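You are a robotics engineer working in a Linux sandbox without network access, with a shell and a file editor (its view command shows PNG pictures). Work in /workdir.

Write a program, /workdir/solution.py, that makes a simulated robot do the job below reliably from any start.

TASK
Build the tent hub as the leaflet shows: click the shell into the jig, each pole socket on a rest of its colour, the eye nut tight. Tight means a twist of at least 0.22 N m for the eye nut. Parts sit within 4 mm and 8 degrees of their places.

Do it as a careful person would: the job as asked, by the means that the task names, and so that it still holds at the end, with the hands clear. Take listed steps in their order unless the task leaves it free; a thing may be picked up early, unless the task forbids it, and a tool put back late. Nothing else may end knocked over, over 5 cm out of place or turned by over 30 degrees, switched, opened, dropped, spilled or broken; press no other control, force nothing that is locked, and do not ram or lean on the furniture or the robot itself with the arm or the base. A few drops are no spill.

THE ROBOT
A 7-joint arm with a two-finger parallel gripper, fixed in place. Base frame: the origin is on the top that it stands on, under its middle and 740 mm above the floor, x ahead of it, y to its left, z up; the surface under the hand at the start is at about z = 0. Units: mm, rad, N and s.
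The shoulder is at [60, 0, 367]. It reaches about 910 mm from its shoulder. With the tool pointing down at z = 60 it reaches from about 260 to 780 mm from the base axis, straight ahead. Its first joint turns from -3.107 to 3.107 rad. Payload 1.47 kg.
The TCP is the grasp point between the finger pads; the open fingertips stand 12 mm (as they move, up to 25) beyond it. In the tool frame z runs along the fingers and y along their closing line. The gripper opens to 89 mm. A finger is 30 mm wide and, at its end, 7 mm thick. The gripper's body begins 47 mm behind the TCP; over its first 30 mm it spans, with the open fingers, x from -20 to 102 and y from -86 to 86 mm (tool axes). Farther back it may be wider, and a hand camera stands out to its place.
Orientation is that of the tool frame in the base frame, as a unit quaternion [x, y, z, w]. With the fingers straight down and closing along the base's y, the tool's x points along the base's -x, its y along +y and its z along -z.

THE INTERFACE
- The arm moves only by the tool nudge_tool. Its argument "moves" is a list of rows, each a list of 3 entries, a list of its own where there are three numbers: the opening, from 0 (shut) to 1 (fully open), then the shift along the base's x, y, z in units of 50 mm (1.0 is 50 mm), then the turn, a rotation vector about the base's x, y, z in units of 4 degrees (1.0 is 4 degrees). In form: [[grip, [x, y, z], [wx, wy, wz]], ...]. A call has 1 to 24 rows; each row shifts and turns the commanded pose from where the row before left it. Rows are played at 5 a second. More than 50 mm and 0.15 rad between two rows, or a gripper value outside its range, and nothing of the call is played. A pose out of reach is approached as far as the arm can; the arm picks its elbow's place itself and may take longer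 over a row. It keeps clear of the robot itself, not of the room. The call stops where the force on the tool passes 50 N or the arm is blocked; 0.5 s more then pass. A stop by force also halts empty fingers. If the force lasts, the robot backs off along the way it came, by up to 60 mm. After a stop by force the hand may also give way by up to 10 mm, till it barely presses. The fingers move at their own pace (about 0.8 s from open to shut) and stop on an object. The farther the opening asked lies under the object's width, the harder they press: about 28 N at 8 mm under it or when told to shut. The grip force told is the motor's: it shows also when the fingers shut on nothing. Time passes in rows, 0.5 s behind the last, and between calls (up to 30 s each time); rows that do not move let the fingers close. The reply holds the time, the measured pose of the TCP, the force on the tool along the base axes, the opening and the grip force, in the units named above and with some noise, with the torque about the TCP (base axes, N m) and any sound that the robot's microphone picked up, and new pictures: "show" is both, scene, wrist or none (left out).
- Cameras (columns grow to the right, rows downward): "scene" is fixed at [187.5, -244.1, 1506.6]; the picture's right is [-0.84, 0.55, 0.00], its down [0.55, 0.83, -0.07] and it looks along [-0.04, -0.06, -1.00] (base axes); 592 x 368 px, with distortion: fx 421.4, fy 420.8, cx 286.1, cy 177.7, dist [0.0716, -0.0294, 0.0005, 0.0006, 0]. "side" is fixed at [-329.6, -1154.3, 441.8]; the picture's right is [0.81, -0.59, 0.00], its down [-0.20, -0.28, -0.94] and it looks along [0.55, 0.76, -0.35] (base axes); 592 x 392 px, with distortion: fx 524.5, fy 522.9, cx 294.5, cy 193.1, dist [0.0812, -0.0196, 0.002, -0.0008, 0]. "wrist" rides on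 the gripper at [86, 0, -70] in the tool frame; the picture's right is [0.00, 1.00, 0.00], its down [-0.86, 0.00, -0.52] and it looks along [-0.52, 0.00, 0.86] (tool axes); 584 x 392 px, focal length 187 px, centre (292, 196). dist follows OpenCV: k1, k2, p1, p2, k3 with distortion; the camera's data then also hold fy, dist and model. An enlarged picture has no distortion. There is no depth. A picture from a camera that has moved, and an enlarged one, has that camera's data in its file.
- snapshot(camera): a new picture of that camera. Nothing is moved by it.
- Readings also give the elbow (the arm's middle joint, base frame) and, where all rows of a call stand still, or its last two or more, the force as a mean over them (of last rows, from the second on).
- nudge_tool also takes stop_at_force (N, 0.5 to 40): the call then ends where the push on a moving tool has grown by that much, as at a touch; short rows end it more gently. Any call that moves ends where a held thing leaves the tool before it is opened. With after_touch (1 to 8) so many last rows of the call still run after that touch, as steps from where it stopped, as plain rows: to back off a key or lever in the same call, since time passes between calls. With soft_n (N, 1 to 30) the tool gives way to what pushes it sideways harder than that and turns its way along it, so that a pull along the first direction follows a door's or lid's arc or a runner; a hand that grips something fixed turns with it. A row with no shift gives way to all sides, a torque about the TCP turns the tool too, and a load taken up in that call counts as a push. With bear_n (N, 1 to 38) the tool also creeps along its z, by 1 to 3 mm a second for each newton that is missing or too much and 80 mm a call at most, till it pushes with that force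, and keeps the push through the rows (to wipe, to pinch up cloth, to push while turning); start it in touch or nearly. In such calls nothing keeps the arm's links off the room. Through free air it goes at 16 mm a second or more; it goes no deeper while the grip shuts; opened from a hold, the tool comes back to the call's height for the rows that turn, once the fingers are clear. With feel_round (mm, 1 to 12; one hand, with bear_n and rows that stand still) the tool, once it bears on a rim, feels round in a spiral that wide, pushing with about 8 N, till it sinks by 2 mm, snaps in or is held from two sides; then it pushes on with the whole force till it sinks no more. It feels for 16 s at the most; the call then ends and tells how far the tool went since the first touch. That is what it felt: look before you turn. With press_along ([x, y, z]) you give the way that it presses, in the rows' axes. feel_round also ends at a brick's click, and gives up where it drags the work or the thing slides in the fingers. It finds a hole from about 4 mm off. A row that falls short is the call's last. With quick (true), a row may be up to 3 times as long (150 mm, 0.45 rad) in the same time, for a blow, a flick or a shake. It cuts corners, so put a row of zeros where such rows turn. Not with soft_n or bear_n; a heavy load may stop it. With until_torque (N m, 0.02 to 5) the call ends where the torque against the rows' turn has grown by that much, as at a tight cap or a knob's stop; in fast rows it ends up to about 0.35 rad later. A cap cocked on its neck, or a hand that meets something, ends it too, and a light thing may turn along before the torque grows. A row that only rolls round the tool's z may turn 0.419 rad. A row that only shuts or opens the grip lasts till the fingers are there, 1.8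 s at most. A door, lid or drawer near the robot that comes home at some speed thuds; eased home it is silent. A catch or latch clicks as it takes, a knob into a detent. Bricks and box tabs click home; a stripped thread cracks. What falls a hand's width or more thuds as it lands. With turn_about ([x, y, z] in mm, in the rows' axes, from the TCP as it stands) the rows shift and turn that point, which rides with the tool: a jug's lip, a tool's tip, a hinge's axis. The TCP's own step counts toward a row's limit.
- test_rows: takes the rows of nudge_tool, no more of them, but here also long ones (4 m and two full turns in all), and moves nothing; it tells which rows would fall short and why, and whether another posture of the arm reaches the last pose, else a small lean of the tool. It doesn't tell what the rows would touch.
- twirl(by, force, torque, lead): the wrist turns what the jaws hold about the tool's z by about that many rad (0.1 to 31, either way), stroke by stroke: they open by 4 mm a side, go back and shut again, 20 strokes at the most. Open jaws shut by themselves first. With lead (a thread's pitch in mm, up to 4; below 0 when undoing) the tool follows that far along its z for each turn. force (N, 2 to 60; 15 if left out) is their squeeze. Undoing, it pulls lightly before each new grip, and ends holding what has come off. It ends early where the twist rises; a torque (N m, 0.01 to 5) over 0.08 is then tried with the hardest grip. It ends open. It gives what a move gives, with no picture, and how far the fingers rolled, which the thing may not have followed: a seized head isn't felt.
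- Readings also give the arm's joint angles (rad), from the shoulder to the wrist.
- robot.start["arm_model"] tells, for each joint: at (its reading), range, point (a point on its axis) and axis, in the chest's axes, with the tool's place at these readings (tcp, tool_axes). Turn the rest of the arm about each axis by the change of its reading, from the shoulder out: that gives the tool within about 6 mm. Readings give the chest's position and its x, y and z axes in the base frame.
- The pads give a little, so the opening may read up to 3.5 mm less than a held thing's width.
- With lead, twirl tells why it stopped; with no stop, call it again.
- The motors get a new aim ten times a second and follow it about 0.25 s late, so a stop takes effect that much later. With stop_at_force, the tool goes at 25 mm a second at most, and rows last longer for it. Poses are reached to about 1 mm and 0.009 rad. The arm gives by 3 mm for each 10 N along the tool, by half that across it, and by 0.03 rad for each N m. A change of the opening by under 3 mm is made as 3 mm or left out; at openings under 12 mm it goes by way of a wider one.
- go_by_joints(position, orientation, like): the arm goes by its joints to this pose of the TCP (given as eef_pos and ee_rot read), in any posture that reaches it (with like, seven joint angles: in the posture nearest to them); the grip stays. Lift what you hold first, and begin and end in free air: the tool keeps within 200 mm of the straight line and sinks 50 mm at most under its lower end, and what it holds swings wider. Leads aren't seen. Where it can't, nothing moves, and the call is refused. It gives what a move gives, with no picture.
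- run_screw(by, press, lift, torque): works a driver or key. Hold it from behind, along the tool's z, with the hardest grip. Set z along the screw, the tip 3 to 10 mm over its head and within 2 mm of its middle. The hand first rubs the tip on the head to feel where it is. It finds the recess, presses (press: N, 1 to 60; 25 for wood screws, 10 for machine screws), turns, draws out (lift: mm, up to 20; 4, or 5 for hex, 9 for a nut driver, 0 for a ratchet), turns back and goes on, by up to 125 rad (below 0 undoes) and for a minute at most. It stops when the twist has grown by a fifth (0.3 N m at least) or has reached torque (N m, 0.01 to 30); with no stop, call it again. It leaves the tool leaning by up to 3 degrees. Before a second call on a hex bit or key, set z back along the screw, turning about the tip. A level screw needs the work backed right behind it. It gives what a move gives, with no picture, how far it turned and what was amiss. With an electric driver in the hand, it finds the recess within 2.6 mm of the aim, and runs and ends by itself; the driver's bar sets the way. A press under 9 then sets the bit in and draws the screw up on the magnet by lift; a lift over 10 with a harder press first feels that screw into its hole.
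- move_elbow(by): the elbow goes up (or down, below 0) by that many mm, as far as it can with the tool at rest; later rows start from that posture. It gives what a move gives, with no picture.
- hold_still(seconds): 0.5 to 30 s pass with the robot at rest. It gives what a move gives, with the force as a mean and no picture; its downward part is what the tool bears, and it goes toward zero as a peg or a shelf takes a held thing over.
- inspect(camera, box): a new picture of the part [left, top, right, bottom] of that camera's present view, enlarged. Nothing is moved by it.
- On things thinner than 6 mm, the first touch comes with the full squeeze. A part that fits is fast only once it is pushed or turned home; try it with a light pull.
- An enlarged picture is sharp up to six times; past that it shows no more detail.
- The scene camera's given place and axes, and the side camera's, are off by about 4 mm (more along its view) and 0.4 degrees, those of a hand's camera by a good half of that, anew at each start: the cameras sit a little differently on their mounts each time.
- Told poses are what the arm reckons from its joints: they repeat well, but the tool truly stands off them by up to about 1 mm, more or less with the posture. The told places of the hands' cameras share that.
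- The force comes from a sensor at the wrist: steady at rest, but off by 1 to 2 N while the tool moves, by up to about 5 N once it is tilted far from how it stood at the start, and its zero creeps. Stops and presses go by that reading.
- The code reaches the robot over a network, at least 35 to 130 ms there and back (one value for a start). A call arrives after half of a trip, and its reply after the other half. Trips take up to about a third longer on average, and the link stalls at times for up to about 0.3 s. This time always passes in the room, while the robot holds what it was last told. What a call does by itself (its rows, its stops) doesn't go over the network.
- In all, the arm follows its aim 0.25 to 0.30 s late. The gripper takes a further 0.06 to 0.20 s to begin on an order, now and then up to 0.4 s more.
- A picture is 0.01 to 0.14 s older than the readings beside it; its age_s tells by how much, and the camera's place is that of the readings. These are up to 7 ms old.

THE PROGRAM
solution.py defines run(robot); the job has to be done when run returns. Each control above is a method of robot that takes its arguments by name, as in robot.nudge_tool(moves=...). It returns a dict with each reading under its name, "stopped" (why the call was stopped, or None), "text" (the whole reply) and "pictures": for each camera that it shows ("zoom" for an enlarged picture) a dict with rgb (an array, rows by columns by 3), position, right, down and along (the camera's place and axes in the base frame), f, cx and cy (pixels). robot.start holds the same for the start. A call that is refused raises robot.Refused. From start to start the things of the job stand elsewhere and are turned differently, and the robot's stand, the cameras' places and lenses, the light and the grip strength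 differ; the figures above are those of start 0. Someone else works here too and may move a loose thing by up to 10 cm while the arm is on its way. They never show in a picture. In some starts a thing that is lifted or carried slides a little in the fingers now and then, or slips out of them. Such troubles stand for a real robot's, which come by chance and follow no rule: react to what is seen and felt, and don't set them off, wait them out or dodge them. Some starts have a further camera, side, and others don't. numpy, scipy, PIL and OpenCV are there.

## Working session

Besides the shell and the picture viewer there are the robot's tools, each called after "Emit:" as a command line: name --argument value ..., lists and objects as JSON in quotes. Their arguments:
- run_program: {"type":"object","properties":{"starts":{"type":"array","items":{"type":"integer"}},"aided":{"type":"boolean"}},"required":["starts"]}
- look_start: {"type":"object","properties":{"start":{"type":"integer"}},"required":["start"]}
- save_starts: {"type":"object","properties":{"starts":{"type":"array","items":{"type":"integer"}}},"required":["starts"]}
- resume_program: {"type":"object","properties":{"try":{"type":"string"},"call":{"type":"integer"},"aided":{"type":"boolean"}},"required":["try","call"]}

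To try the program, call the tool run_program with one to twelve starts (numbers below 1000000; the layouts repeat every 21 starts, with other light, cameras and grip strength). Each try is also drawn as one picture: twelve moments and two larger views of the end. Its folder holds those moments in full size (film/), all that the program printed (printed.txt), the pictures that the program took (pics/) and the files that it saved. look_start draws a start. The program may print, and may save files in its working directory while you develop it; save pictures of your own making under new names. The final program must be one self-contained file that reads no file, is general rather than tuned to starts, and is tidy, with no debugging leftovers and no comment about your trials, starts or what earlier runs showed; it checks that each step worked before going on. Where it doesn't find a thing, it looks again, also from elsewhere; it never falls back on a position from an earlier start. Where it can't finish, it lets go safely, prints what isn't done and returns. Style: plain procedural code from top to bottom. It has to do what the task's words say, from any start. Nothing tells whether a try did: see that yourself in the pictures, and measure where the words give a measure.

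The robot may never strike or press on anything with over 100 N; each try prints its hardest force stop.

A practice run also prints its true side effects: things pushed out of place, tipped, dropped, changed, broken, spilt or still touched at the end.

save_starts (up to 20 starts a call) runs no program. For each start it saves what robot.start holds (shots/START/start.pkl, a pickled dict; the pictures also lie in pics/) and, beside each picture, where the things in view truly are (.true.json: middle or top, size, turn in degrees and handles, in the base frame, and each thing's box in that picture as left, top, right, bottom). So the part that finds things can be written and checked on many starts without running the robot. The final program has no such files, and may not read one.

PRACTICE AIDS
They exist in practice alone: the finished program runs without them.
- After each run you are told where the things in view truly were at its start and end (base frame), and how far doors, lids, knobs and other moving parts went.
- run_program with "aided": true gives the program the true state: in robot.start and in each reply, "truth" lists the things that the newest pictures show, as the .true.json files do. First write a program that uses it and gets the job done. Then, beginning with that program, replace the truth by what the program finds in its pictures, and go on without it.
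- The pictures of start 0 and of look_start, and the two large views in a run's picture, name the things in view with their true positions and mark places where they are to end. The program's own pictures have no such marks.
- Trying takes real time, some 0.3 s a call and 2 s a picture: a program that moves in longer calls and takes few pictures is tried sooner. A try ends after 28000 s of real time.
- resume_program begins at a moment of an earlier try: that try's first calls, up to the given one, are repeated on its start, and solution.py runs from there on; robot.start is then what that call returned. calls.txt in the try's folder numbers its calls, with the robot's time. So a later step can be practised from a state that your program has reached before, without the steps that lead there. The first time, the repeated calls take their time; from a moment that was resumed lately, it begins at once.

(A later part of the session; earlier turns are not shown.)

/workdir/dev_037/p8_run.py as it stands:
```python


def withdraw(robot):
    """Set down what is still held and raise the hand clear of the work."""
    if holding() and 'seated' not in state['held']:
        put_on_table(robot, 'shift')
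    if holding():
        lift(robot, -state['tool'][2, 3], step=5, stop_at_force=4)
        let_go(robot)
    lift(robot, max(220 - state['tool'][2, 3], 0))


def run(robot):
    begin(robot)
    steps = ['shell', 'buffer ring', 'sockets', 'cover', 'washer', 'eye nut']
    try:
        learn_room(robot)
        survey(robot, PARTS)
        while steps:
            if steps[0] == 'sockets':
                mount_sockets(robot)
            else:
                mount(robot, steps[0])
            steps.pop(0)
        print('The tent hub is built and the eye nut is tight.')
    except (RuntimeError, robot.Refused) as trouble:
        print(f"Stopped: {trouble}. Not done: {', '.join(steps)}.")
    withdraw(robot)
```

View /workdir/pics/a.png

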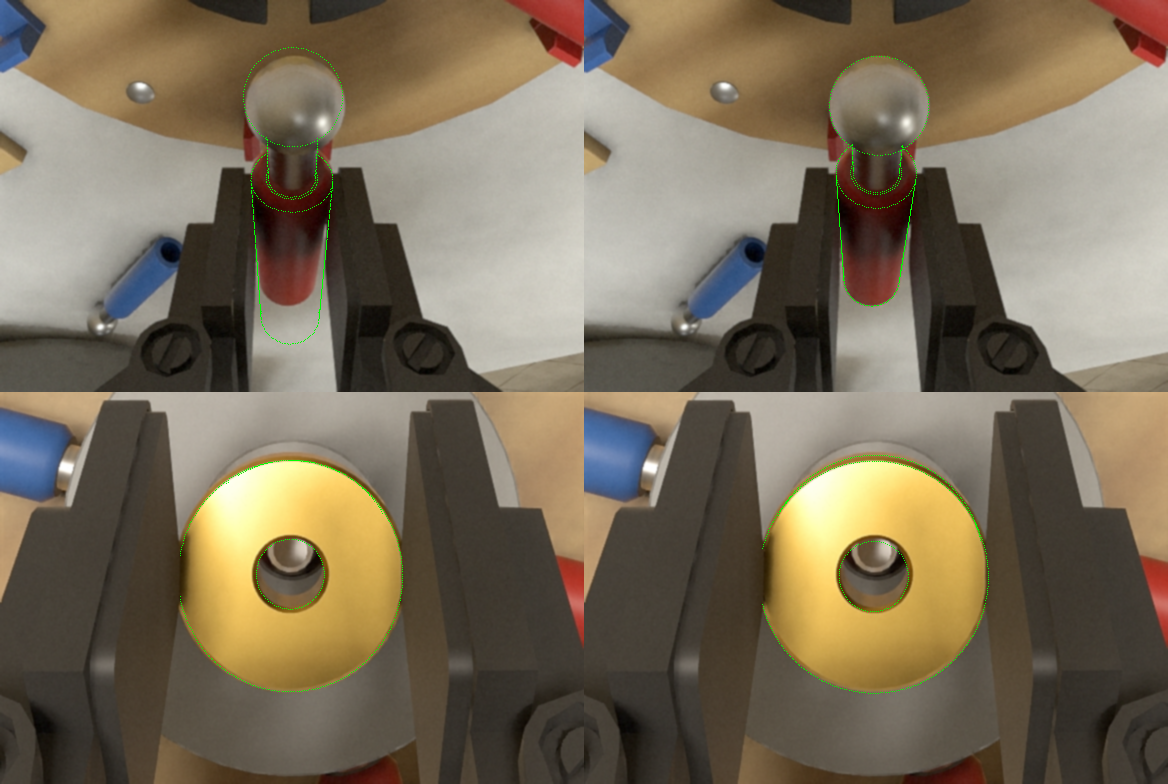

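```bash
cd /workdir; ls dev; wc -l dev/p*.py
```

```text
base0.py
build.sh
e1.py
e2.py
e3.py
e4.py
fix_start0.npy
hooks.py
meas.py
mont.py
off.py
p1_geom.py
p2_shapes.py
p3_vision.py
p4_plan.py
p5_move.py
p6_find.py
p7_task.py
p8_run.py
resume.txt
sub.py
sum.sh
t_board.py
t_bug.py
t_cp.py
t_h3.py
t_held.py
t_held2.py
t_loc.py
t_plan.py
t_rad.py
t_route.py
t_w68.py
tr.py
tr.sh
truth.py
util.py
views.py
x1.py
x10.py
x11.py
x12.py
x2.py
x20.py
x21.py
x22.py
x23.py
x3.py
x4.py
x5.py
x6.py
x7.py
x8.py
x9.py
  157 dev/p1_geom.py
   97 dev/p2_shapes.py
  221 dev/p3_vision.py
  366 dev/p4_plan.py
   99 dev/p5_move.py
  294 dev/p6_find.py
  389 dev/p7_task.py
   26 dev/p8_run.py
 1649 total
```

```bash
cd /workdir/dev; cat p7_task.py; cat p8_run.py
```

```text
# ---------------------------------------------------------------- handling the parts

PITCH = 1.25
THREAD = 8.2
TWIST = 0.33
GIVE = 0.2
FORK = 13
# How high over its place a part is lined up, just before it can meet anything.
ENTRY = {'shell': 17, 'buffer ring': 51, 'red socket': 24, 'blue socket': 24, 'cover': 42, 'washer': 24, 'eye nut': 18}


def holding():
    return state['held'] is not None and abs(state['width'] - state['held_width']) < 2.5 and state['reply']['grasp_force'] > 3


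def grasp(robot, thing):
    """Shut the fingers on the part between them, gently on rubber. Tells whether it is there."""
    width, height, _ = GRIPS[kind_of(thing)]
    soft = thing['name'] == 'buffer ring'
    set_opening(robot, width - 4 if soft else 0)
    part = inv(state['tool']) @ thing['pose']
    part[1, 3] -= put(part, height * Z)[1]
    state.update(held=thing, held_width=width - 1.5 * soft, grip=inv(part))
    if not holding():
        state['held'] = None
    return holding()


def found_seated(thing):
    """Mark a part that needs no push or twist as seated, if it lies in one of its seats."""
    if thing['name'] not in ('shell', 'eye nut'):
        for pose in seats_for(thing['name']):
            if alike(thing['pose'], pose):
                thing.update(pose=pose, seated=True)
    return 'seated' in thing


def pick(robot, thing, errand):
    """Go over a part, look at it closely and take it. Tells whether it is in the hand."""
    looks = 0
    for _ in range(5):
        _, pose, joints, opening = plan_pick(thing, errand)
        if pose is None:
            return False
        hover = moved(pose, HOVER * Z)
        shift, turn = gap(state['tool'], hover)
        state['opening'] = opening
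        if looks and np.linalg.norm(shift) < 45 and np.linalg.norm(turn) < 0.5:
            break
        if travel(robot, hover, joints):
            stay(robot)
            looks, before = looks + 1, thing['pose']
            if not examine(robot, thing) or found_seated(thing):
                return False
            if looks > 2 and alike(thing['pose'], before):
                break
    else:
        return False
    state['tried'].append(pose)
    move(robot, [hover])
    if abs(state['width'] - opening) > 1.5:
        stay(robot)
    above = moved(pose, 20 * Z)
    if move(robot, [above], 10, stop_at_force=6):
        settle(robot, above, above[:3, 3])
        sink = 5.5 * (kind_of(thing) == 'eye nut')  # its flat eye is taken with the fingertips right down on the table
        if not lift(robot, pose[2, 3] - sink - state['tool'][2, 3], step=2.5, stop_at_force=4):
            lift(robot, 1)
    if state['tool'][2, 3] < pose[2, 3] + 4 and grasp(robot, thing):
        lift(robot, 35, step=10)
        return True
    set_opening(robot, opening)
    lift(robot, HOVER)
    return False


def let_go(robot):
    """Open the fingers and draw them up, noting where the part was left."""
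    state['held']['pose'] = state['tool'] @ inv(state['grip'])
    state['held'] = None
    set_opening(robot, state['width'] + 8)
    lift(robot, HOVER, step=12)


def put_aside(robot):
    """Give up the part that was taken, to look for it anew. If it is still in the fingers, however it sits there,
    it is first lowered over a free spot till it touches."""
    thing, tool = state['held'], state['tool']
    if stay(robot)['grasp_force'] > 3 and state['width'] > 3:
        place = put(tool, fingertip(state['width']) * Z) * [1, 1, 0]
        for spot in free_spots(thing):
            turn = (heading(outward(spot)) - heading(outward(place))) * Z
            if travel(robot, frame(spot + max(100 - tool[2, 3], 0) * Z, turn) @ frame(-place) @ tool):
                break
        lift(robot, -state['tool'][2, 3], step=4, stop_at_force=4)
        let_go(robot)
    else:
        thing['pose'], state['held'] = tool @ inv(state['grip']), None
    forget(thing)


def hover_for(target):
    """The tool's pose with the held part over its target, but drawn away from the robot's stand where that is near."""
    part = moved(target, HOVER * Z)
    room = depth(MODELS['stand']['shape'], put(part, corners_of(state['held']['name']))).min()
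    return moved(part, max(20 - room, 0) * outward(part[:3, 3])) @ state['grip']


def carry(robot, errand):
    """Bring the held part over its target and measure it there. Gives the target, or None."""
    targets, looked = targets_for(state['held'], errand), False
    for _ in range(5):
        wrist, weight = (-2.6, 4) if (state['held']['name'], errand) == ('eye nut', 'seat') else (state['joints'][6], 0.5)
        choices = (set_down_choices(state['held_width'], state['grip'], targets)
                   or set_down_choices(state['held_width'], state['grip'], targets, -1 if errand == 'seat' else -4))
        if not choices or not holding():
            return None
        _, target, joints = min(choices, key=lambda choice: choice[0] + weight * abs(choice[2][6] - wrist))
        hover = hover_for(target)
        shift, turn = gap(state['tool'], hover)
        if looked and np.linalg.norm(shift) < 25 and np.linalg.norm(turn) < 0.3:
            return target
        looked = travel(robot, hover, joints) and holding()
        if looked:
            examine_held(robot)
    return None


def height_over(target):
    return (state['tool'] @ inv(state['grip']) - target)[2, 3]


def set_down(robot, target, entry):
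    """Line the held part up at the entry height and lower it till it touches."""
    above = moved(target @ state['grip'], entry * Z)
    move(robot, [hover_for(target)])
    state['weight'] = state['force'][2]
    if move(robot, [above], 10, stop_at_force=8):
        settle(robot, above, target[:3, 3] + entry * Z)
        lift(robot, -entry - 3, step=0.9 if state['held']['name'] == 'eye nut' else 2.2, stop_at_force=4)


def put_on_table(robot, errand):
    """Stand the held part up, or lay it down, on a free spot."""
    for _ in range(3):
        target = carry(robot, errand)
        if target is None:
            return
        set_down(robot, target, 12)
        if holding() and height_over(target) < 5:
            thing = state['held']
            let_go(robot)
            axis = thing['pose'][:3, 2]
            if errand == 'stand':
                thing['pose'] = moved(thing['pose'], -thing['pose'][2, 3] * Z, np.cross(axis, Z))
            thing['shifted'] = True
            return


def push(robot, thing):
    """Slide a part that can't be gripped into the open with the shut fingers. Tells whether that could be tried."""
    state['opening'] = 89
    if not any(travel(robot, vantage(middle_of(thing['name'], thing['pose']), 150, spin)) for spin in (0, 90, -90)):
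        return False
    stay(robot)
    if not examine(robot, thing):
        return False
    if np.isfinite(plan_pick(thing, 'shift')[0]):
        return True
    set_opening(robot, 0)
    plan = plan_push(thing)
    if plan is None or not travel(robot, moved(plan[0], HOVER * Z), plan[1]):
        return False
    first, _, last = plan
    way = (last - first)[:3, 3]
    state['tried'].append(first)
    if not move(robot, [first], 3, stop_at_force=4):
        lift(robot, -1.3)
    move(robot, [moved(state['aim'], way)], 4, stop_at_force=8)
    thing['pose'] = moved(thing['pose'], 0.7 * (state['tool'] - first)[:3, 3] * [1, 1, 0])
    move(robot, [moved(state['aim'], 3 * (Z - unit(way)))])
    lift(robot, HOVER, step=12)
    return True


def is_fast(robot):
    """Try what the fingers grip with a light pull, less than the hub's weight if the shell is not clicked in."""
    rest, width = state['tool'], state['width']
    move(robot, [rest])
    for _ in range(10):
        if state['force'][2] < state['weight'] - (3 if state['clicked'] else 1.6):
            return move(robot, [rest])
        if state['tool'][2, 3] > rest[2, 3] + 1.5 or abs(state['width'] - width) > 2:
            break
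        lift(robot, 0.6)
    return False


def click_in(robot):
    """Press the shell home, giving way to the side. Tells whether it was heard to snap in."""
    for _ in range(20):
        move(robot, [moved(state['aim'], GIVE * state['force'] * [1, 1, 0] - 1.5 * Z)])
        if state['clicked'] or state['force'][2] > 36:
            break
    move(robot, [state['tool']])
    return state['clicked']


def wind(robot, angle, swing, offset=np.zeros(3), **options):
    """Turn the nut down its thread, giving way to what pushes the hand. The offset leads from the nut's axis
    to the tool, in the tool's axes. Tells whether the nut ran freely."""
    count = int(np.ceil(angle / 0.8))
    for _ in range(count):
        turn, arm = -angle / count * Z, state['tool'][:3, :3] @ offset
        shift = put(frame(turn=turn), arm) - arm + PITCH * turn / 2 / np.pi + GIVE * np.clip(state['force'] - 1.5 * Z, -4, 4)
        if not move(robot, [moved(state['aim'], shift, turn)], swing=swing, **options):
            return False
    return True


def start_thread(robot):
    """Turn the nut, lightly pressed on the stud. Tells whether the thread has caught."""
    lift(robot, -1)
    wind(robot, 2.2 - state['joints'][6], 0.14, -inv(state['grip'])[:3, 3], until_torque=0.15)
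    return is_fast(robot)


def goes_home(robot, target):
    """Get the held part, which touches near its seat, to stay there. Tells whether that worked."""
    name = state['held']['name']
    if name == 'eye nut':
        if height_over(target) < 4:
            return False
        state['grip'] = frame((height_over(target) - THREAD) * Z) @ state['grip']
        return start_thread(robot)
    if 'socket' in name:
        return -4 < height_over(target) < 7
    slack = 6.5 if name == 'shell' else 3
    if height_over(target) > slack:
        stay(robot, 2, bear_n=8, feel_round=3, press_along=[0, 0, -1])
        state['aim'] = moved(state['tool'], -2 * GIVE * state['force'])
        move(robot, [state['tool']])
    return height_over(target) < slack and holding() and (name != 'shell' or click_in(robot) and is_fast(robot))


def straddle(robot, foot):
    """Turn the open hand back by half a turn and set the fingers round the nut's eye, with some play,
    so that they turn it like a fork and can't lever the shell out of the jig."""
    _, height, below = GRIPS['standing nut']
    pose = frame(foot + (height - below + fingertip(FORK)) * Z, (heading(state['tool'][:3, 1]) - np.pi / 2) * Z) @ frame(turn=np.pi * Y)
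    move(robot, [moved(pose, turn=turn * Z) for turn in np.linspace(0, np.pi * (state['joints'][6] > 0.4), 4)], swing=0.14)
    set_opening(robot, FORK)


def tighten(robot, foot):
    """Run the started nut down in half turns, then grip it and twist it tight. A shell that has popped out is pressed
    home again through the tight nut. The foot is the middle of the nut's lower face; gives that point at the end."""
    set_opening(robot, 52)
    for _ in range(24):
        straddle(robot, foot)
        first, zero = state['joints'][6], state['reply']['torque'][2]
        free = wind(robot, 2 - first, 0.066, until_torque=0.1)
        move(robot, [moved(state['aim'], turn=(FORK - GRIPS['standing nut'][0]) / 30 * Z)])
        if not free:
            set_opening(robot, 0)
            for _ in range(45):
                if state['reply']['torque'][2] - zero < TWIST:
                    wind(robot, 0.02, 0.02)
        tight = not free and state['reply']['torque'][2] - zero >= TWIST
        if tight and not (state['clicked'] or any(click_in(robot) for _ in range(3))):
            raise RuntimeError('the shell has come loose from the jig')
        foot = np.append(state['aim'][:2, 3], foot[2] - PITCH * (state['joints'][6] - first) / 2 / np.pi)
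        set_opening(robot, 52)
        if tight and state['clicked']:
            return foot
    raise RuntimeError('the eye nut does not get tight')


def seat(robot):
    """Put the held part in its place on the jig and let go."""
    thing, name = state['held'], state['held']['name']
    for _ in range(3):
        target = carry(robot, 'seat')
        if target is None:
            return
        set_down(robot, target, ENTRY[name])
        if holding() and goes_home(robot, target):
            break
        move(robot, [moved(state['aim'], max(ENTRY[name] - height_over(target), 0) * Z), hover_for(target)], 10)
    else:
        return
    if name == 'eye nut':
        state['held'] = None
        end = tighten(robot, (state['tool'] @ inv(state['grip']))[:3, 3])
        lift(robot, HOVER, step=12)
        if abs(end[2] - target[2, 3]) > 3.5:
            raise RuntimeError('the eye nut has jammed before its seat')
    else:
        let_go(robot)
    state['aim'] = state['tool']
    if name == 'shell':
        jig_pose()[:2, 3] = target[:2, 3] = (target[:2, 3] + thing['pose'][:2, 3]) / 2
    if name == 'buffer ring':
        target = seats_for(name)[0]
    if name in ('shell', 'eye nut') or in_place(robot, thing, target):
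        thing.update(pose=target, seated=True)


def next_errand(loose):
    """The loose part that is easiest to go on with, and what to do with it."""
    plans = []
    for thing in loose:
        errand = 'stand' if kind_of(thing) == 'eye nut' else 'seat'
        plans.append((plan_pick(thing, errand)[0], thing, errand))
    cost, thing, errand = min(plans, key=lambda plan: plan[0])
    if cost < 14 or np.isfinite(cost) and thing.get('shifted'):
        return thing, errand
    shift, other = min(((plan_pick(t, 'shift')[0], t) for t in loose), key=lambda plan: plan[0])
    if np.isfinite(shift):
        return other, 'shift'
    return thing, errand if np.isfinite(cost) else 'push'


def handle(robot, thing, errand):
    """Do one errand with a part. A part that slips away or can't be got at is forgotten, to be looked for anew."""
    if errand == 'push':
        if not push(robot, thing):
            forget(thing)
    elif pick(robot, thing, errand):
        if errand == 'seat':
            seat(robot)
        if holding():
            put_on_table(robot, 'shift' if errand == 'seat' else errand)
        if state['held']:
            put_aside(robot)


def mount(robot, name):
    """Bring all parts of one kind into their places."""
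    fruitless = 0
    for _ in range(12 + 4 * PARTS[name][0]):
        loose = [t for t in things_named(name) if 'seated' not in t]
        if name in missing() and not (fruitless and loose):
            seek(robot, name, fruitless)
            fruitless = fruitless + 1 if name in missing() else 0
            if fruitless == 3:
                raise RuntimeError(f'the {name} was not found')
        elif loose:
            handle(robot, *next_errand(loose))
        else:
            return
    raise RuntimeError(f'the {name} could not be fitted')


def sockets_stay(robot):
    """Look at all sockets once more from above. One that has left its seat is forgotten."""
    doubtful = things_named('red socket') + things_named('blue socket')
    state['opening'] = 89
    for spin in (0, 90, -90, 45):
        if doubtful and travel(robot, station(jig_pose()[:3, 3] + 150 * Z, spin, 12)):
            stay(robot)
            doubtful = [thing for thing in doubtful if not in_place(robot, thing, thing['pose'])]
    for thing in doubtful:
        forget(thing)
    return not doubtful


def mount_sockets(robot):
    for _ in range(3):
        mount(robot, 'red socket')
        mount(robot, 'blue socket')
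        if sockets_stay(robot):
            return
    raise RuntimeError('the sockets do not stay in their seats')


def begin(robot):
    start, wrist = robot.start, robot.start['pictures']['wrist']
    state.clear()
    state.update(bias=np.zeros(3), clicked=False)
    note(start)
    state['bias'] = wrist['position'] - put(state['tool'], WRIST_CAMERA)
    note(start)
    state.update(arm=start['arm_model'], chest=frame(start['chest position']), aim=state['tool'], opening=89.0,
                 held=None, refused=[], tried=[], doubted=[], lost={}, table=[], things=[dict(name='stand', pose=np.eye(4))],
                 cameras=start['pictures'], fix={camera: np.eye(4) for camera in start['pictures']},
                 mount=inv(state['tool']) @ axes_of(wrist), surveyed=False)


def withdraw(robot):
    """Set down what is still held and raise the hand clear of the work."""
    if state['held']:
        put_aside(robot)
    set_opening(robot, max(state['opening'], state['width'] + 8))
    lift(robot, max(220 - state['tool'][2, 3], 0))


def run(robot):
    begin(robot)
    steps = ['shell', 'buffer ring', 'sockets', 'cover', 'washer', 'eye nut']
    try:
        learn_room(robot)
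        survey(robot, PARTS)
        while steps:
            if steps[0] == 'sockets':
                mount_sockets(robot)
            else:
                mount(robot, steps[0])
            steps.pop(0)
        print('The tent hub is built and the eye nut is tight.')
    except (RuntimeError, robot.Refused) as trouble:
        print(f"Stopped: {trouble}. Not done: {', '.join(steps)}.")
    withdraw(robot)
```

```bash
cd /workdir/dev; cat p6_find.py
```

```text
# ---------------------------------------------------------------- knowing where things are

# The parts in the leaflet's order: how many there are, and the mark above which a sighting is trusted.
PARTS = {'shell': (1, 0.36), 'buffer ring': (1, 0.6), 'red socket': (2, 0.45), 'blue socket': (4, 0.45),
         'cover': (1, 0.66), 'washer': (1, 0.57), 'eye nut': (1, 0.41)}
# How far a dropped part's axis may lean from upright, and how it may be turned about that axis (degrees).
RESTING = {'shell': ((0, 14, 28), range(0, 60, 8)), 'buffer ring': (range(0, 91, 18), [0]),
           'red socket': (range(54, 127, 12), [0]), 'blue socket': (range(54, 127, 12), [0]),
           'cover': (range(0, 41, 10), [0]), 'washer': (range(0, 91, 18), [0]), 'eye nut': ((0, 68, 86, 104, 122), (65, 90, 115))}
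FLAT = [20, 20, 0.05, 0.001, 0.001, 0.3]


def station(place, spin=0, pitch=0):
    """The tool pointing down, its camera turned by the spin from outward and raised by the pitch (degrees)."""
    return (frame(place, (heading(outward(place)) + spin * DEG) * Z) @ frame(turn=np.pi * X) @ frame(turn=pitch * DEG * Y))


def vantage(place, height, spin):
    """A pose in easy reach, over the place or near it, in which the tool points at the place."""
    spot = SHOULDER + np.clip(radius(place), 320, 600) * outward(place) + height * Z
    lean = np.cross(-Z, unit(place * [1, 1, 0] - spot))
    return moved(station(spot, spin), turn=lean)


def jig_pose():
    return things_named('jig')[0]['pose']


def grounded(places):
    """The places, set on the table, the jig or the socket rest."""
    places = places * [1, 1, 0]
    for thing in things_named('jig') + things_named('socket rest'):
        plate = MODELS[thing['name']]['shape'][:1]
        places[depth(plate, put(inv(thing['pose']), places + Z)) < 0, 2] = plate[0]['corners'][:, 2].max()
    return places


def find_jig(robot):
    """Look for the jig from above the start, then from further places. Gives its rough pose and the views."""
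    views = []
    lift(robot, max(380 - state['tool'][2, 3], 0))
    first = state['tool']
    for swing, inward in ((0, 0), (0, 1), (25, 1), (-25, 1), (55, 1), (-55, 1)):
        if inward:
            place = SHOULDER + put(frame(turn=swing * DEG * Z), 330 * outward(first[:3, 3])) + 420 * Z
            travel(robot, station(place, (heading(first[:3, 0]) - heading(outward(first[:3, 3]))) / DEG))
        views += [take(robot, camera, np.zeros(2), 1) for camera in ('scene', 'wrist')]
        fits = [fit([view], 'jig', pose, FLAT, (8, 5, 3, 2)) for view in views[-2:]
                for _, pose in search([view], 'jig', grid(800, 6) + SHOULDER, 6)]
        if fits and max(good for _, good in fits) > 0.33:
            return max(fits, key=lambda result: result[1])[0], views
    raise RuntimeError('the jig was not found')


def learn_room(robot):
    """Find the jig and the leaflet, calibrate the wrist camera on the jig and read the colours of its rests."""
    jig, views = find_jig(robot)
    centre = jig[:3, 3]
    spin = np.angle(np.exp(1j * (heading(state['tool'][:3, 0]) - heading(outward(state['tool'][:3, 3]))))) / DEG
    travel(robot, station(centre + 380 * Z, spin))
    places = grid(300, 8)
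    for spin, pitch in ((0, 18), (80, 15), (-80, 15), (150, 15)):
        travel(robot, station(centre + 380 * Z, spin, pitch))
        views += [take(robot, camera, np.zeros(2), 1) for camera in ('scene', 'wrist')]
        found = search(views[-5:], 'leaflet', centre + places[np.linalg.norm(places, axis=1) > 125], 8, facing=centre)
        leaflet = fit(views[-5:], 'leaflet', found[0][1], FLAT, (12, 8, 5, 3))[0]
        if max(quality(view, 'leaflet', leaflet) * share_seen(view, 'leaflet', leaflet) for view in views) > 0.33:
            break
    else:
        raise RuntimeError('the leaflet was not found')
    state['things'] += [dict(name='leaflet', pose=leaflet), dict(name='jig', pose=jig)]

    close = []
    for spin, pitch, height in ((0, 18, 150), (-95, 0, 130), (95, 0, 130), (0, 0, 90)):
        if travel(robot, station(centre + height * Z, spin, pitch)):
            close.append(look(robot, put(jig, corners_of('jig')), 25))
    found = search(close, 'jig', centre + grid(36, 3), 3) if len(close) > 2 else []
    if found:
        jig, state['fix']['wrist'] = calibrate(close, found[0][1])
    if not found or np.median([quality(view, 'jig', jig) for view in close]) < 0.25:
        raise RuntimeError('the jig could not be measured')
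    things_named('jig')[0]['pose'] = jig
    rests = put(jig, 104 * around(SIXTHS[:, None] + np.linspace(-0.12, 0.12, 7)) + 17 * Z)
    colours = np.sum([sample(view['rgb'], project(view, rests)) * in_sight(view, rests)[..., None] for view in close], (0, 2))
    reds = np.argsort(colours[:, 2] / colours[:, 0])[:2]
    state['rests'] = ['red socket' if i in reds else 'blue socket' for i in range(6)]


def missing():
    return [name for name, (count, _) in PARTS.items() if len(things_named(name)) < count]


def forget(thing):
    state['things'] = others(thing)
    state['lost'][thing['name']] = middle_of(thing['name'], thing['pose']) * [1, 1, 0]


def overlaps(name, pose, margin=5):
    """Whether a part at this pose would be where another one is known to be."""
    def inside(a, b):
        return np.mean(depth(MODELS[a[0]]['shape'], put(inv(a[1]) @ b[1], MODELS[b[0]]['painted'])) < margin) > 0.3
    return any(inside((t['name'], t['pose']), (name, pose)) or inside((name, pose), (t['name'], t['pose']))
               for t in state['things'] if t['name'] in PARTS)


def adopt(sightings, lowest):
    for mark, name, pose in sorted(sightings, key=lambda sighting: -sighting[0]):
        middle = middle_of(name, pose)
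        doubted = any(name == other and np.linalg.norm((middle - place)[:2]) < 15 for other, place in state['doubted'])
        if mark > lowest + 0.1 * doubted and name in missing() and not overlaps(name, pose):
            state['things'].append(dict(name=name, pose=pose))
            if abs(middle[2]) < 12 and not grounded(middle[None])[0, 2]:
                state['table'].append(middle)


def scan(view):
    """Sightings of the missing parts in a view, as (mark, name, pose)."""
    places = jig_pose()[:3, 3] + grid(640, 3)
    places = places[(radius(places) < 950) & in_sight(view, places)]
    sightings = []
    for name in missing():
        for score, pose in search([view], name, grounded(places), 3, 2 * PARTS[name][0] + 1):
            pose, good = fit([view], name, pose, [5, 5, 0.3, 0.01, 0.01, 0.3], (4, 3, 2, 1.5))
            sightings.append(((score + good) / 2 - PARTS[name][1] - max(0.85 - share_seen(view, name, pose), 0), name, pose))
    return sightings


def find_board(view):
    """Keep the best sighting of the socket rest, which is in the way of the fingers."""
    places = grid(480, 6)
    for score, pose in search([view], 'socket rest', jig_pose()[:3, 3] + places[np.linalg.norm(places, axis=1) > 170], 6):
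        pose, good = max((fit([view], 'socket rest', pose @ frame(turn=turn * Z), FLAT, (8, 5, 3, 2)) for turn in (0, np.pi)),
                         key=lambda result: result[1])
        if (score + good) / 2 > max([0.42] + [t['mark'] for t in things_named('socket rest')]):
            state['things'] = [t for t in state['things'] if t['name'] != 'socket rest']
            state['things'].append(dict(name='socket rest', pose=pose, mark=(score + good) / 2))


def survey(robot, wanted, spin=0):
    """Look over the table patch by patch, from several places and with both cameras, till the wanted parts are found."""
    table, sightings = things_named('leaflet')[0]['pose'].copy(), []
    table[:3, 3] = jig_pose()[:3, 3]
    patches = put(table, [(x, y, 0) for x in (0, -220, 220, -440, 440) for y in (-140, 100)])
    for along, turn, camera in ((-300, 0, 'wrist'), (0, 0, 'wrist'), (300, 0, 'wrist'), (300, 0, 'scene'),
                                (-300, 90, 'scene'), (-300, 90, 'wrist'), (300, -90, 'wrist')):
        place = put(table, along * X)
        board_sure = state['surveyed'] or any(t['mark'] > 0.55 for t in things_named('socket rest'))
        if board_sure and not set(wanted) & set(missing()):
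            break
        if not travel(robot, vantage(place, 360, spin + turn)):
            continue
        if not board_sure:
            find_board(take(robot, camera, np.zeros(2), 1))
        for patch in patches:
            near = abs(put(inv(table), patch)[0] - along) < 170
            if set(wanted) & set(missing()) and in_sight(camera_view(camera), patch[None])[0] and near == (camera == 'wrist'):
                sightings += scan(look(robot, patch[None], 165, camera))
                adopt(sightings, 0)
    adopt(sightings, -0.1)
    state['surveyed'] = True


def likely_places(views, name, centre):
    """The places round the centre where a part can rest and the views show its colour and some edges."""
    places = np.vstack([centre + grid(150, 3) + height * Z for height in range(0, 84, 4)])
    room = room_near(centre, 1, state['things'])
    places = places[(places[:, 2] < 30) | (clearance(room, places[:, None] - 25 * Z, 0) < MODELS[name]['size'])]
    for thing in state['things']:
        places = places[depth(MODELS[thing['name']]['shape'], put(inv(thing['pose']), places)) > -1]
    marks = []
    for view in views:
        colour, edges = (cv2.GaussianBlur(np.float32(image), (0, 0), 6 / pixel_size(view, centre))
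                         for image in (tinted(name, view['rgb']), np.linalg.norm(edge_field(view, 1), axis=-1)))
        marks.append(map_coordinates(colour * edges, project(view, places).T[::-1], order=1))
    return places[np.argsort(-np.sqrt(marks).mean(0))[:6000]]


def any_attitudes(name):
    """The ways in which a part may have come to rest, with its middle at the origin."""
    leans, spins = RESTING[name]
    middle, step = frame(-middle_of(name, np.eye(4))), 5 / MODELS[name]['size']
    return [frame(turn=turn * Z) @ frame(turn=lean * DEG * Y) @ frame(turn=spin * DEG * Z) @ middle
            for lean in leans for spin in (spins if lean or name != 'eye nut' else range(0, 180, 12))
            for turn in np.linspace(0, 2 * np.pi, int(2 * np.pi * np.sin(lean * DEG) / step) + 1, endpoint=False)]


def locate(views, name, centre):
    """The best sighting of a part that lies anyhow near the centre, as (mark, name, pose)."""
    sightings = [(-1, name, None)]
    for view in views:
        view['screens'] += [(MODELS[t['name']]['shape'], t['pose']) for t in state['things'] if t['name'] in PARTS]
        for twin in things_named(name):
            pixels = project(view, put(twin['pose'], corners_of(name))).round().clip(-9999, 9999)
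            cv2.fillConvexPoly(view['rgb'], cv2.convexHull(np.int32(pixels)), 0)
    for _, pose in search(views, name, likely_places(views, name, centre), 3, 10, any_attitudes(name)):
        pose = fit(views, name, pose, [8, 8, 8, 0.3, 0.3, 0.3], (5, 4, 3, 3, 2, 1.5, 1))[0]
        marks = [quality(view, name, pose) * min(share_seen(view, name, pose) / 0.7, 1) for view in views]
        sunk = max(-put(pose, corners_of(name))[:, 2].min(), 0)
        if sunk < 6 and not overlaps(name, pose, 1):
            sightings.append((np.mean(marks) - min(PARTS[name][1], 0.55), name, moved(pose, sunk * Z)))
    return max(sightings, key=lambda sighting: sighting[0])


def seek(robot, name, attempt):
    """Look for a missing part from three sides of the place where it was lost, then over the whole table."""
    place, spin = state['lost'].get(name), (0, 40, -40)[attempt % 3]
    if place is not None:
        state['opening'], views = 89, []
        for turn in (100, 0, -100):
            if travel(robot, vantage(place, 220, spin + turn)):
                stay(robot)
                views.append(look(robot, place[None], 150))
        mark, _, pose = locate(views, name, place) if len(views) > 1 else (-1, name, None)
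        if mark > -0.1:
            state['things'].append(dict(name=name, pose=pose))
            return
    survey(robot, [name], spin)


def refit(view, thing, reach):
    """The best pose of a thing near where it was, and the quality of that fit."""
    name, pose = thing['name'], thing['pose']
    starts = [(pose, 0.04)]
    if name == 'socket rest':
        starts = [(pose @ frame(x * X, turn * Z), 0.06 * (x == 0) + 0.02 * (turn == 0)) for x in (0, -41, 41) for turn in (0, np.pi)]
    elif reach:
        starts += [(start, 0) for _, start in search([view], name, grounded(middle_of(name, pose) + grid(reach, 2)), 2, 3)]
    fits = [(*fit([view], name, start, [5, 5, 0.05, 0.002, 0.002, 0.3], (5, 3, 2, 1.2, 0.8)), bonus) for start, bonus in starts]
    pose, good, _ = max(fits, key=lambda result: result[1] + result[2])
    if name != 'socket rest':
        loose, better = fit([view], name, pose, [5, 5, 5, 0.2, 0.2, 0.2], (5, 4, 3, 2, 1.5, 1, 0.8))
        sunk = max(-put(loose, corners_of(name))[:, 2].min(), 0)
        leans = np.linalg.norm(loose[2, :3] - pose[2, :3]) > 4 * DEG
        if better > good + (0.06 if leans and sunk < 2 else 0.17):
            return moved(loose, sunk * Z), better
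    return pose, good


def examine(robot, thing):
    """Look closely at a loose part and at its neighbours. A part that isn't there is forgotten."""
    name = thing['name']
    view = look(robot, put(thing['pose'], corners_of(name)), 40)
    pose, good = refit(view, thing, 30)
    if good < 0.28 or share_seen(view, name, pose) < 0.4:
        state['doubted'].append((name, middle_of(name, thing['pose'])))
        forget(thing)
        return False
    thing['pose'] = pose
    for other in others(thing):
        if other['name'] in (*PARTS, 'socket rest') and not other.get('seated') and share_seen(view, other['name'], other['pose']) > 0.45:
            pose, good = refit(view, other, 0)
            if good > (0.25 if other['name'] == 'socket rest' else 0.35):
                other['pose'] = pose
    return True


def alike(pose, seat):
    return np.linalg.norm((pose - seat)[:3, 3]) < 3.5 and pose[:3, 2] @ seat[:3, 2] > np.cos(6 * DEG)


def in_place(robot, thing, seat):
    """Whether a picture shows the part in its seat."""
    name = thing['name']
    view = look(robot, put(seat, corners_of(name)), 20)
    view['screens'] += [(MODELS[t['name']]['shape'], t['pose']) for t in others(thing) if t.get('seated')]
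    view['edges only'] = True
    pose, good = fit([view], name, seat, [3, 3, 0.2, 0.01, 0.01, 0.05], (4, 3, 2, 1.2, 0.8))
    return good > 0.3 and alike(pose, seat)


def examine_held(robot):
    """Measure how the held part sits in the fingers. Tells whether it was seen there."""
    name, pose = state['held']['name'], inv(state['grip'])
    view = look(robot, put(state['tool'] @ pose, corners_of(name)), 10)
    stretch = np.diag([1, GRIPS[name][0] / state['width'] if name == 'buffer ring' else 1, 1, 1])
    view.update({'pose': stretch @ state['mount'] @ state['fix']['wrist'], 'edges only': True,
                 'screens': [(hand_shape(state['width'])[1:], stretch)]})
    sunk = [fit([view], name, moved(pose, -slide * state['tool'][2, :3]), [0.2] * 3 + [0.005] * 3, (1.5, 1, 0.7, 0.5))
            for slide in np.arange(0, 13, 1.5)]
    snug, good = max(sunk, key=lambda result: result[1] + 0.04 * (result is sunk[0]))
    shifts, pad = grid(15, 1.5)[:, [0, 2, 1]], (fingertip(state['width']) - 5) * Z
    starts = []
    for pitch in np.arange(-30, 31, 6) * DEG:
        turned = frame(pad, pitch * Y) @ frame(-pad) @ pose
        scores = agreement(view, name, turned, shifts, 1.5) - 0.008 * np.linalg.norm(shifts, axis=1)
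        starts.append((scores.max(), moved(turned, shifts[scores.argmax()])))
    starts = [snug] + [start for _, start in sorted(starts, key=lambda start: -start[0])[:3]]
    slid, better = max((fit([view], name, start, [1, 0.5, 1, 0.02, 0.05, 0.05], (2.5, 1.5, 1, 0.7, 0.5)) for start in starts),
                       key=lambda result: result[1] - 0.012 * np.linalg.norm(gap(pose, result[0])[0]))
    if max(good, better) > 0.25:
        state['grip'] = inv(slid if better > good + 0.1 else snug)
    return max(good, better) > 0.25
```

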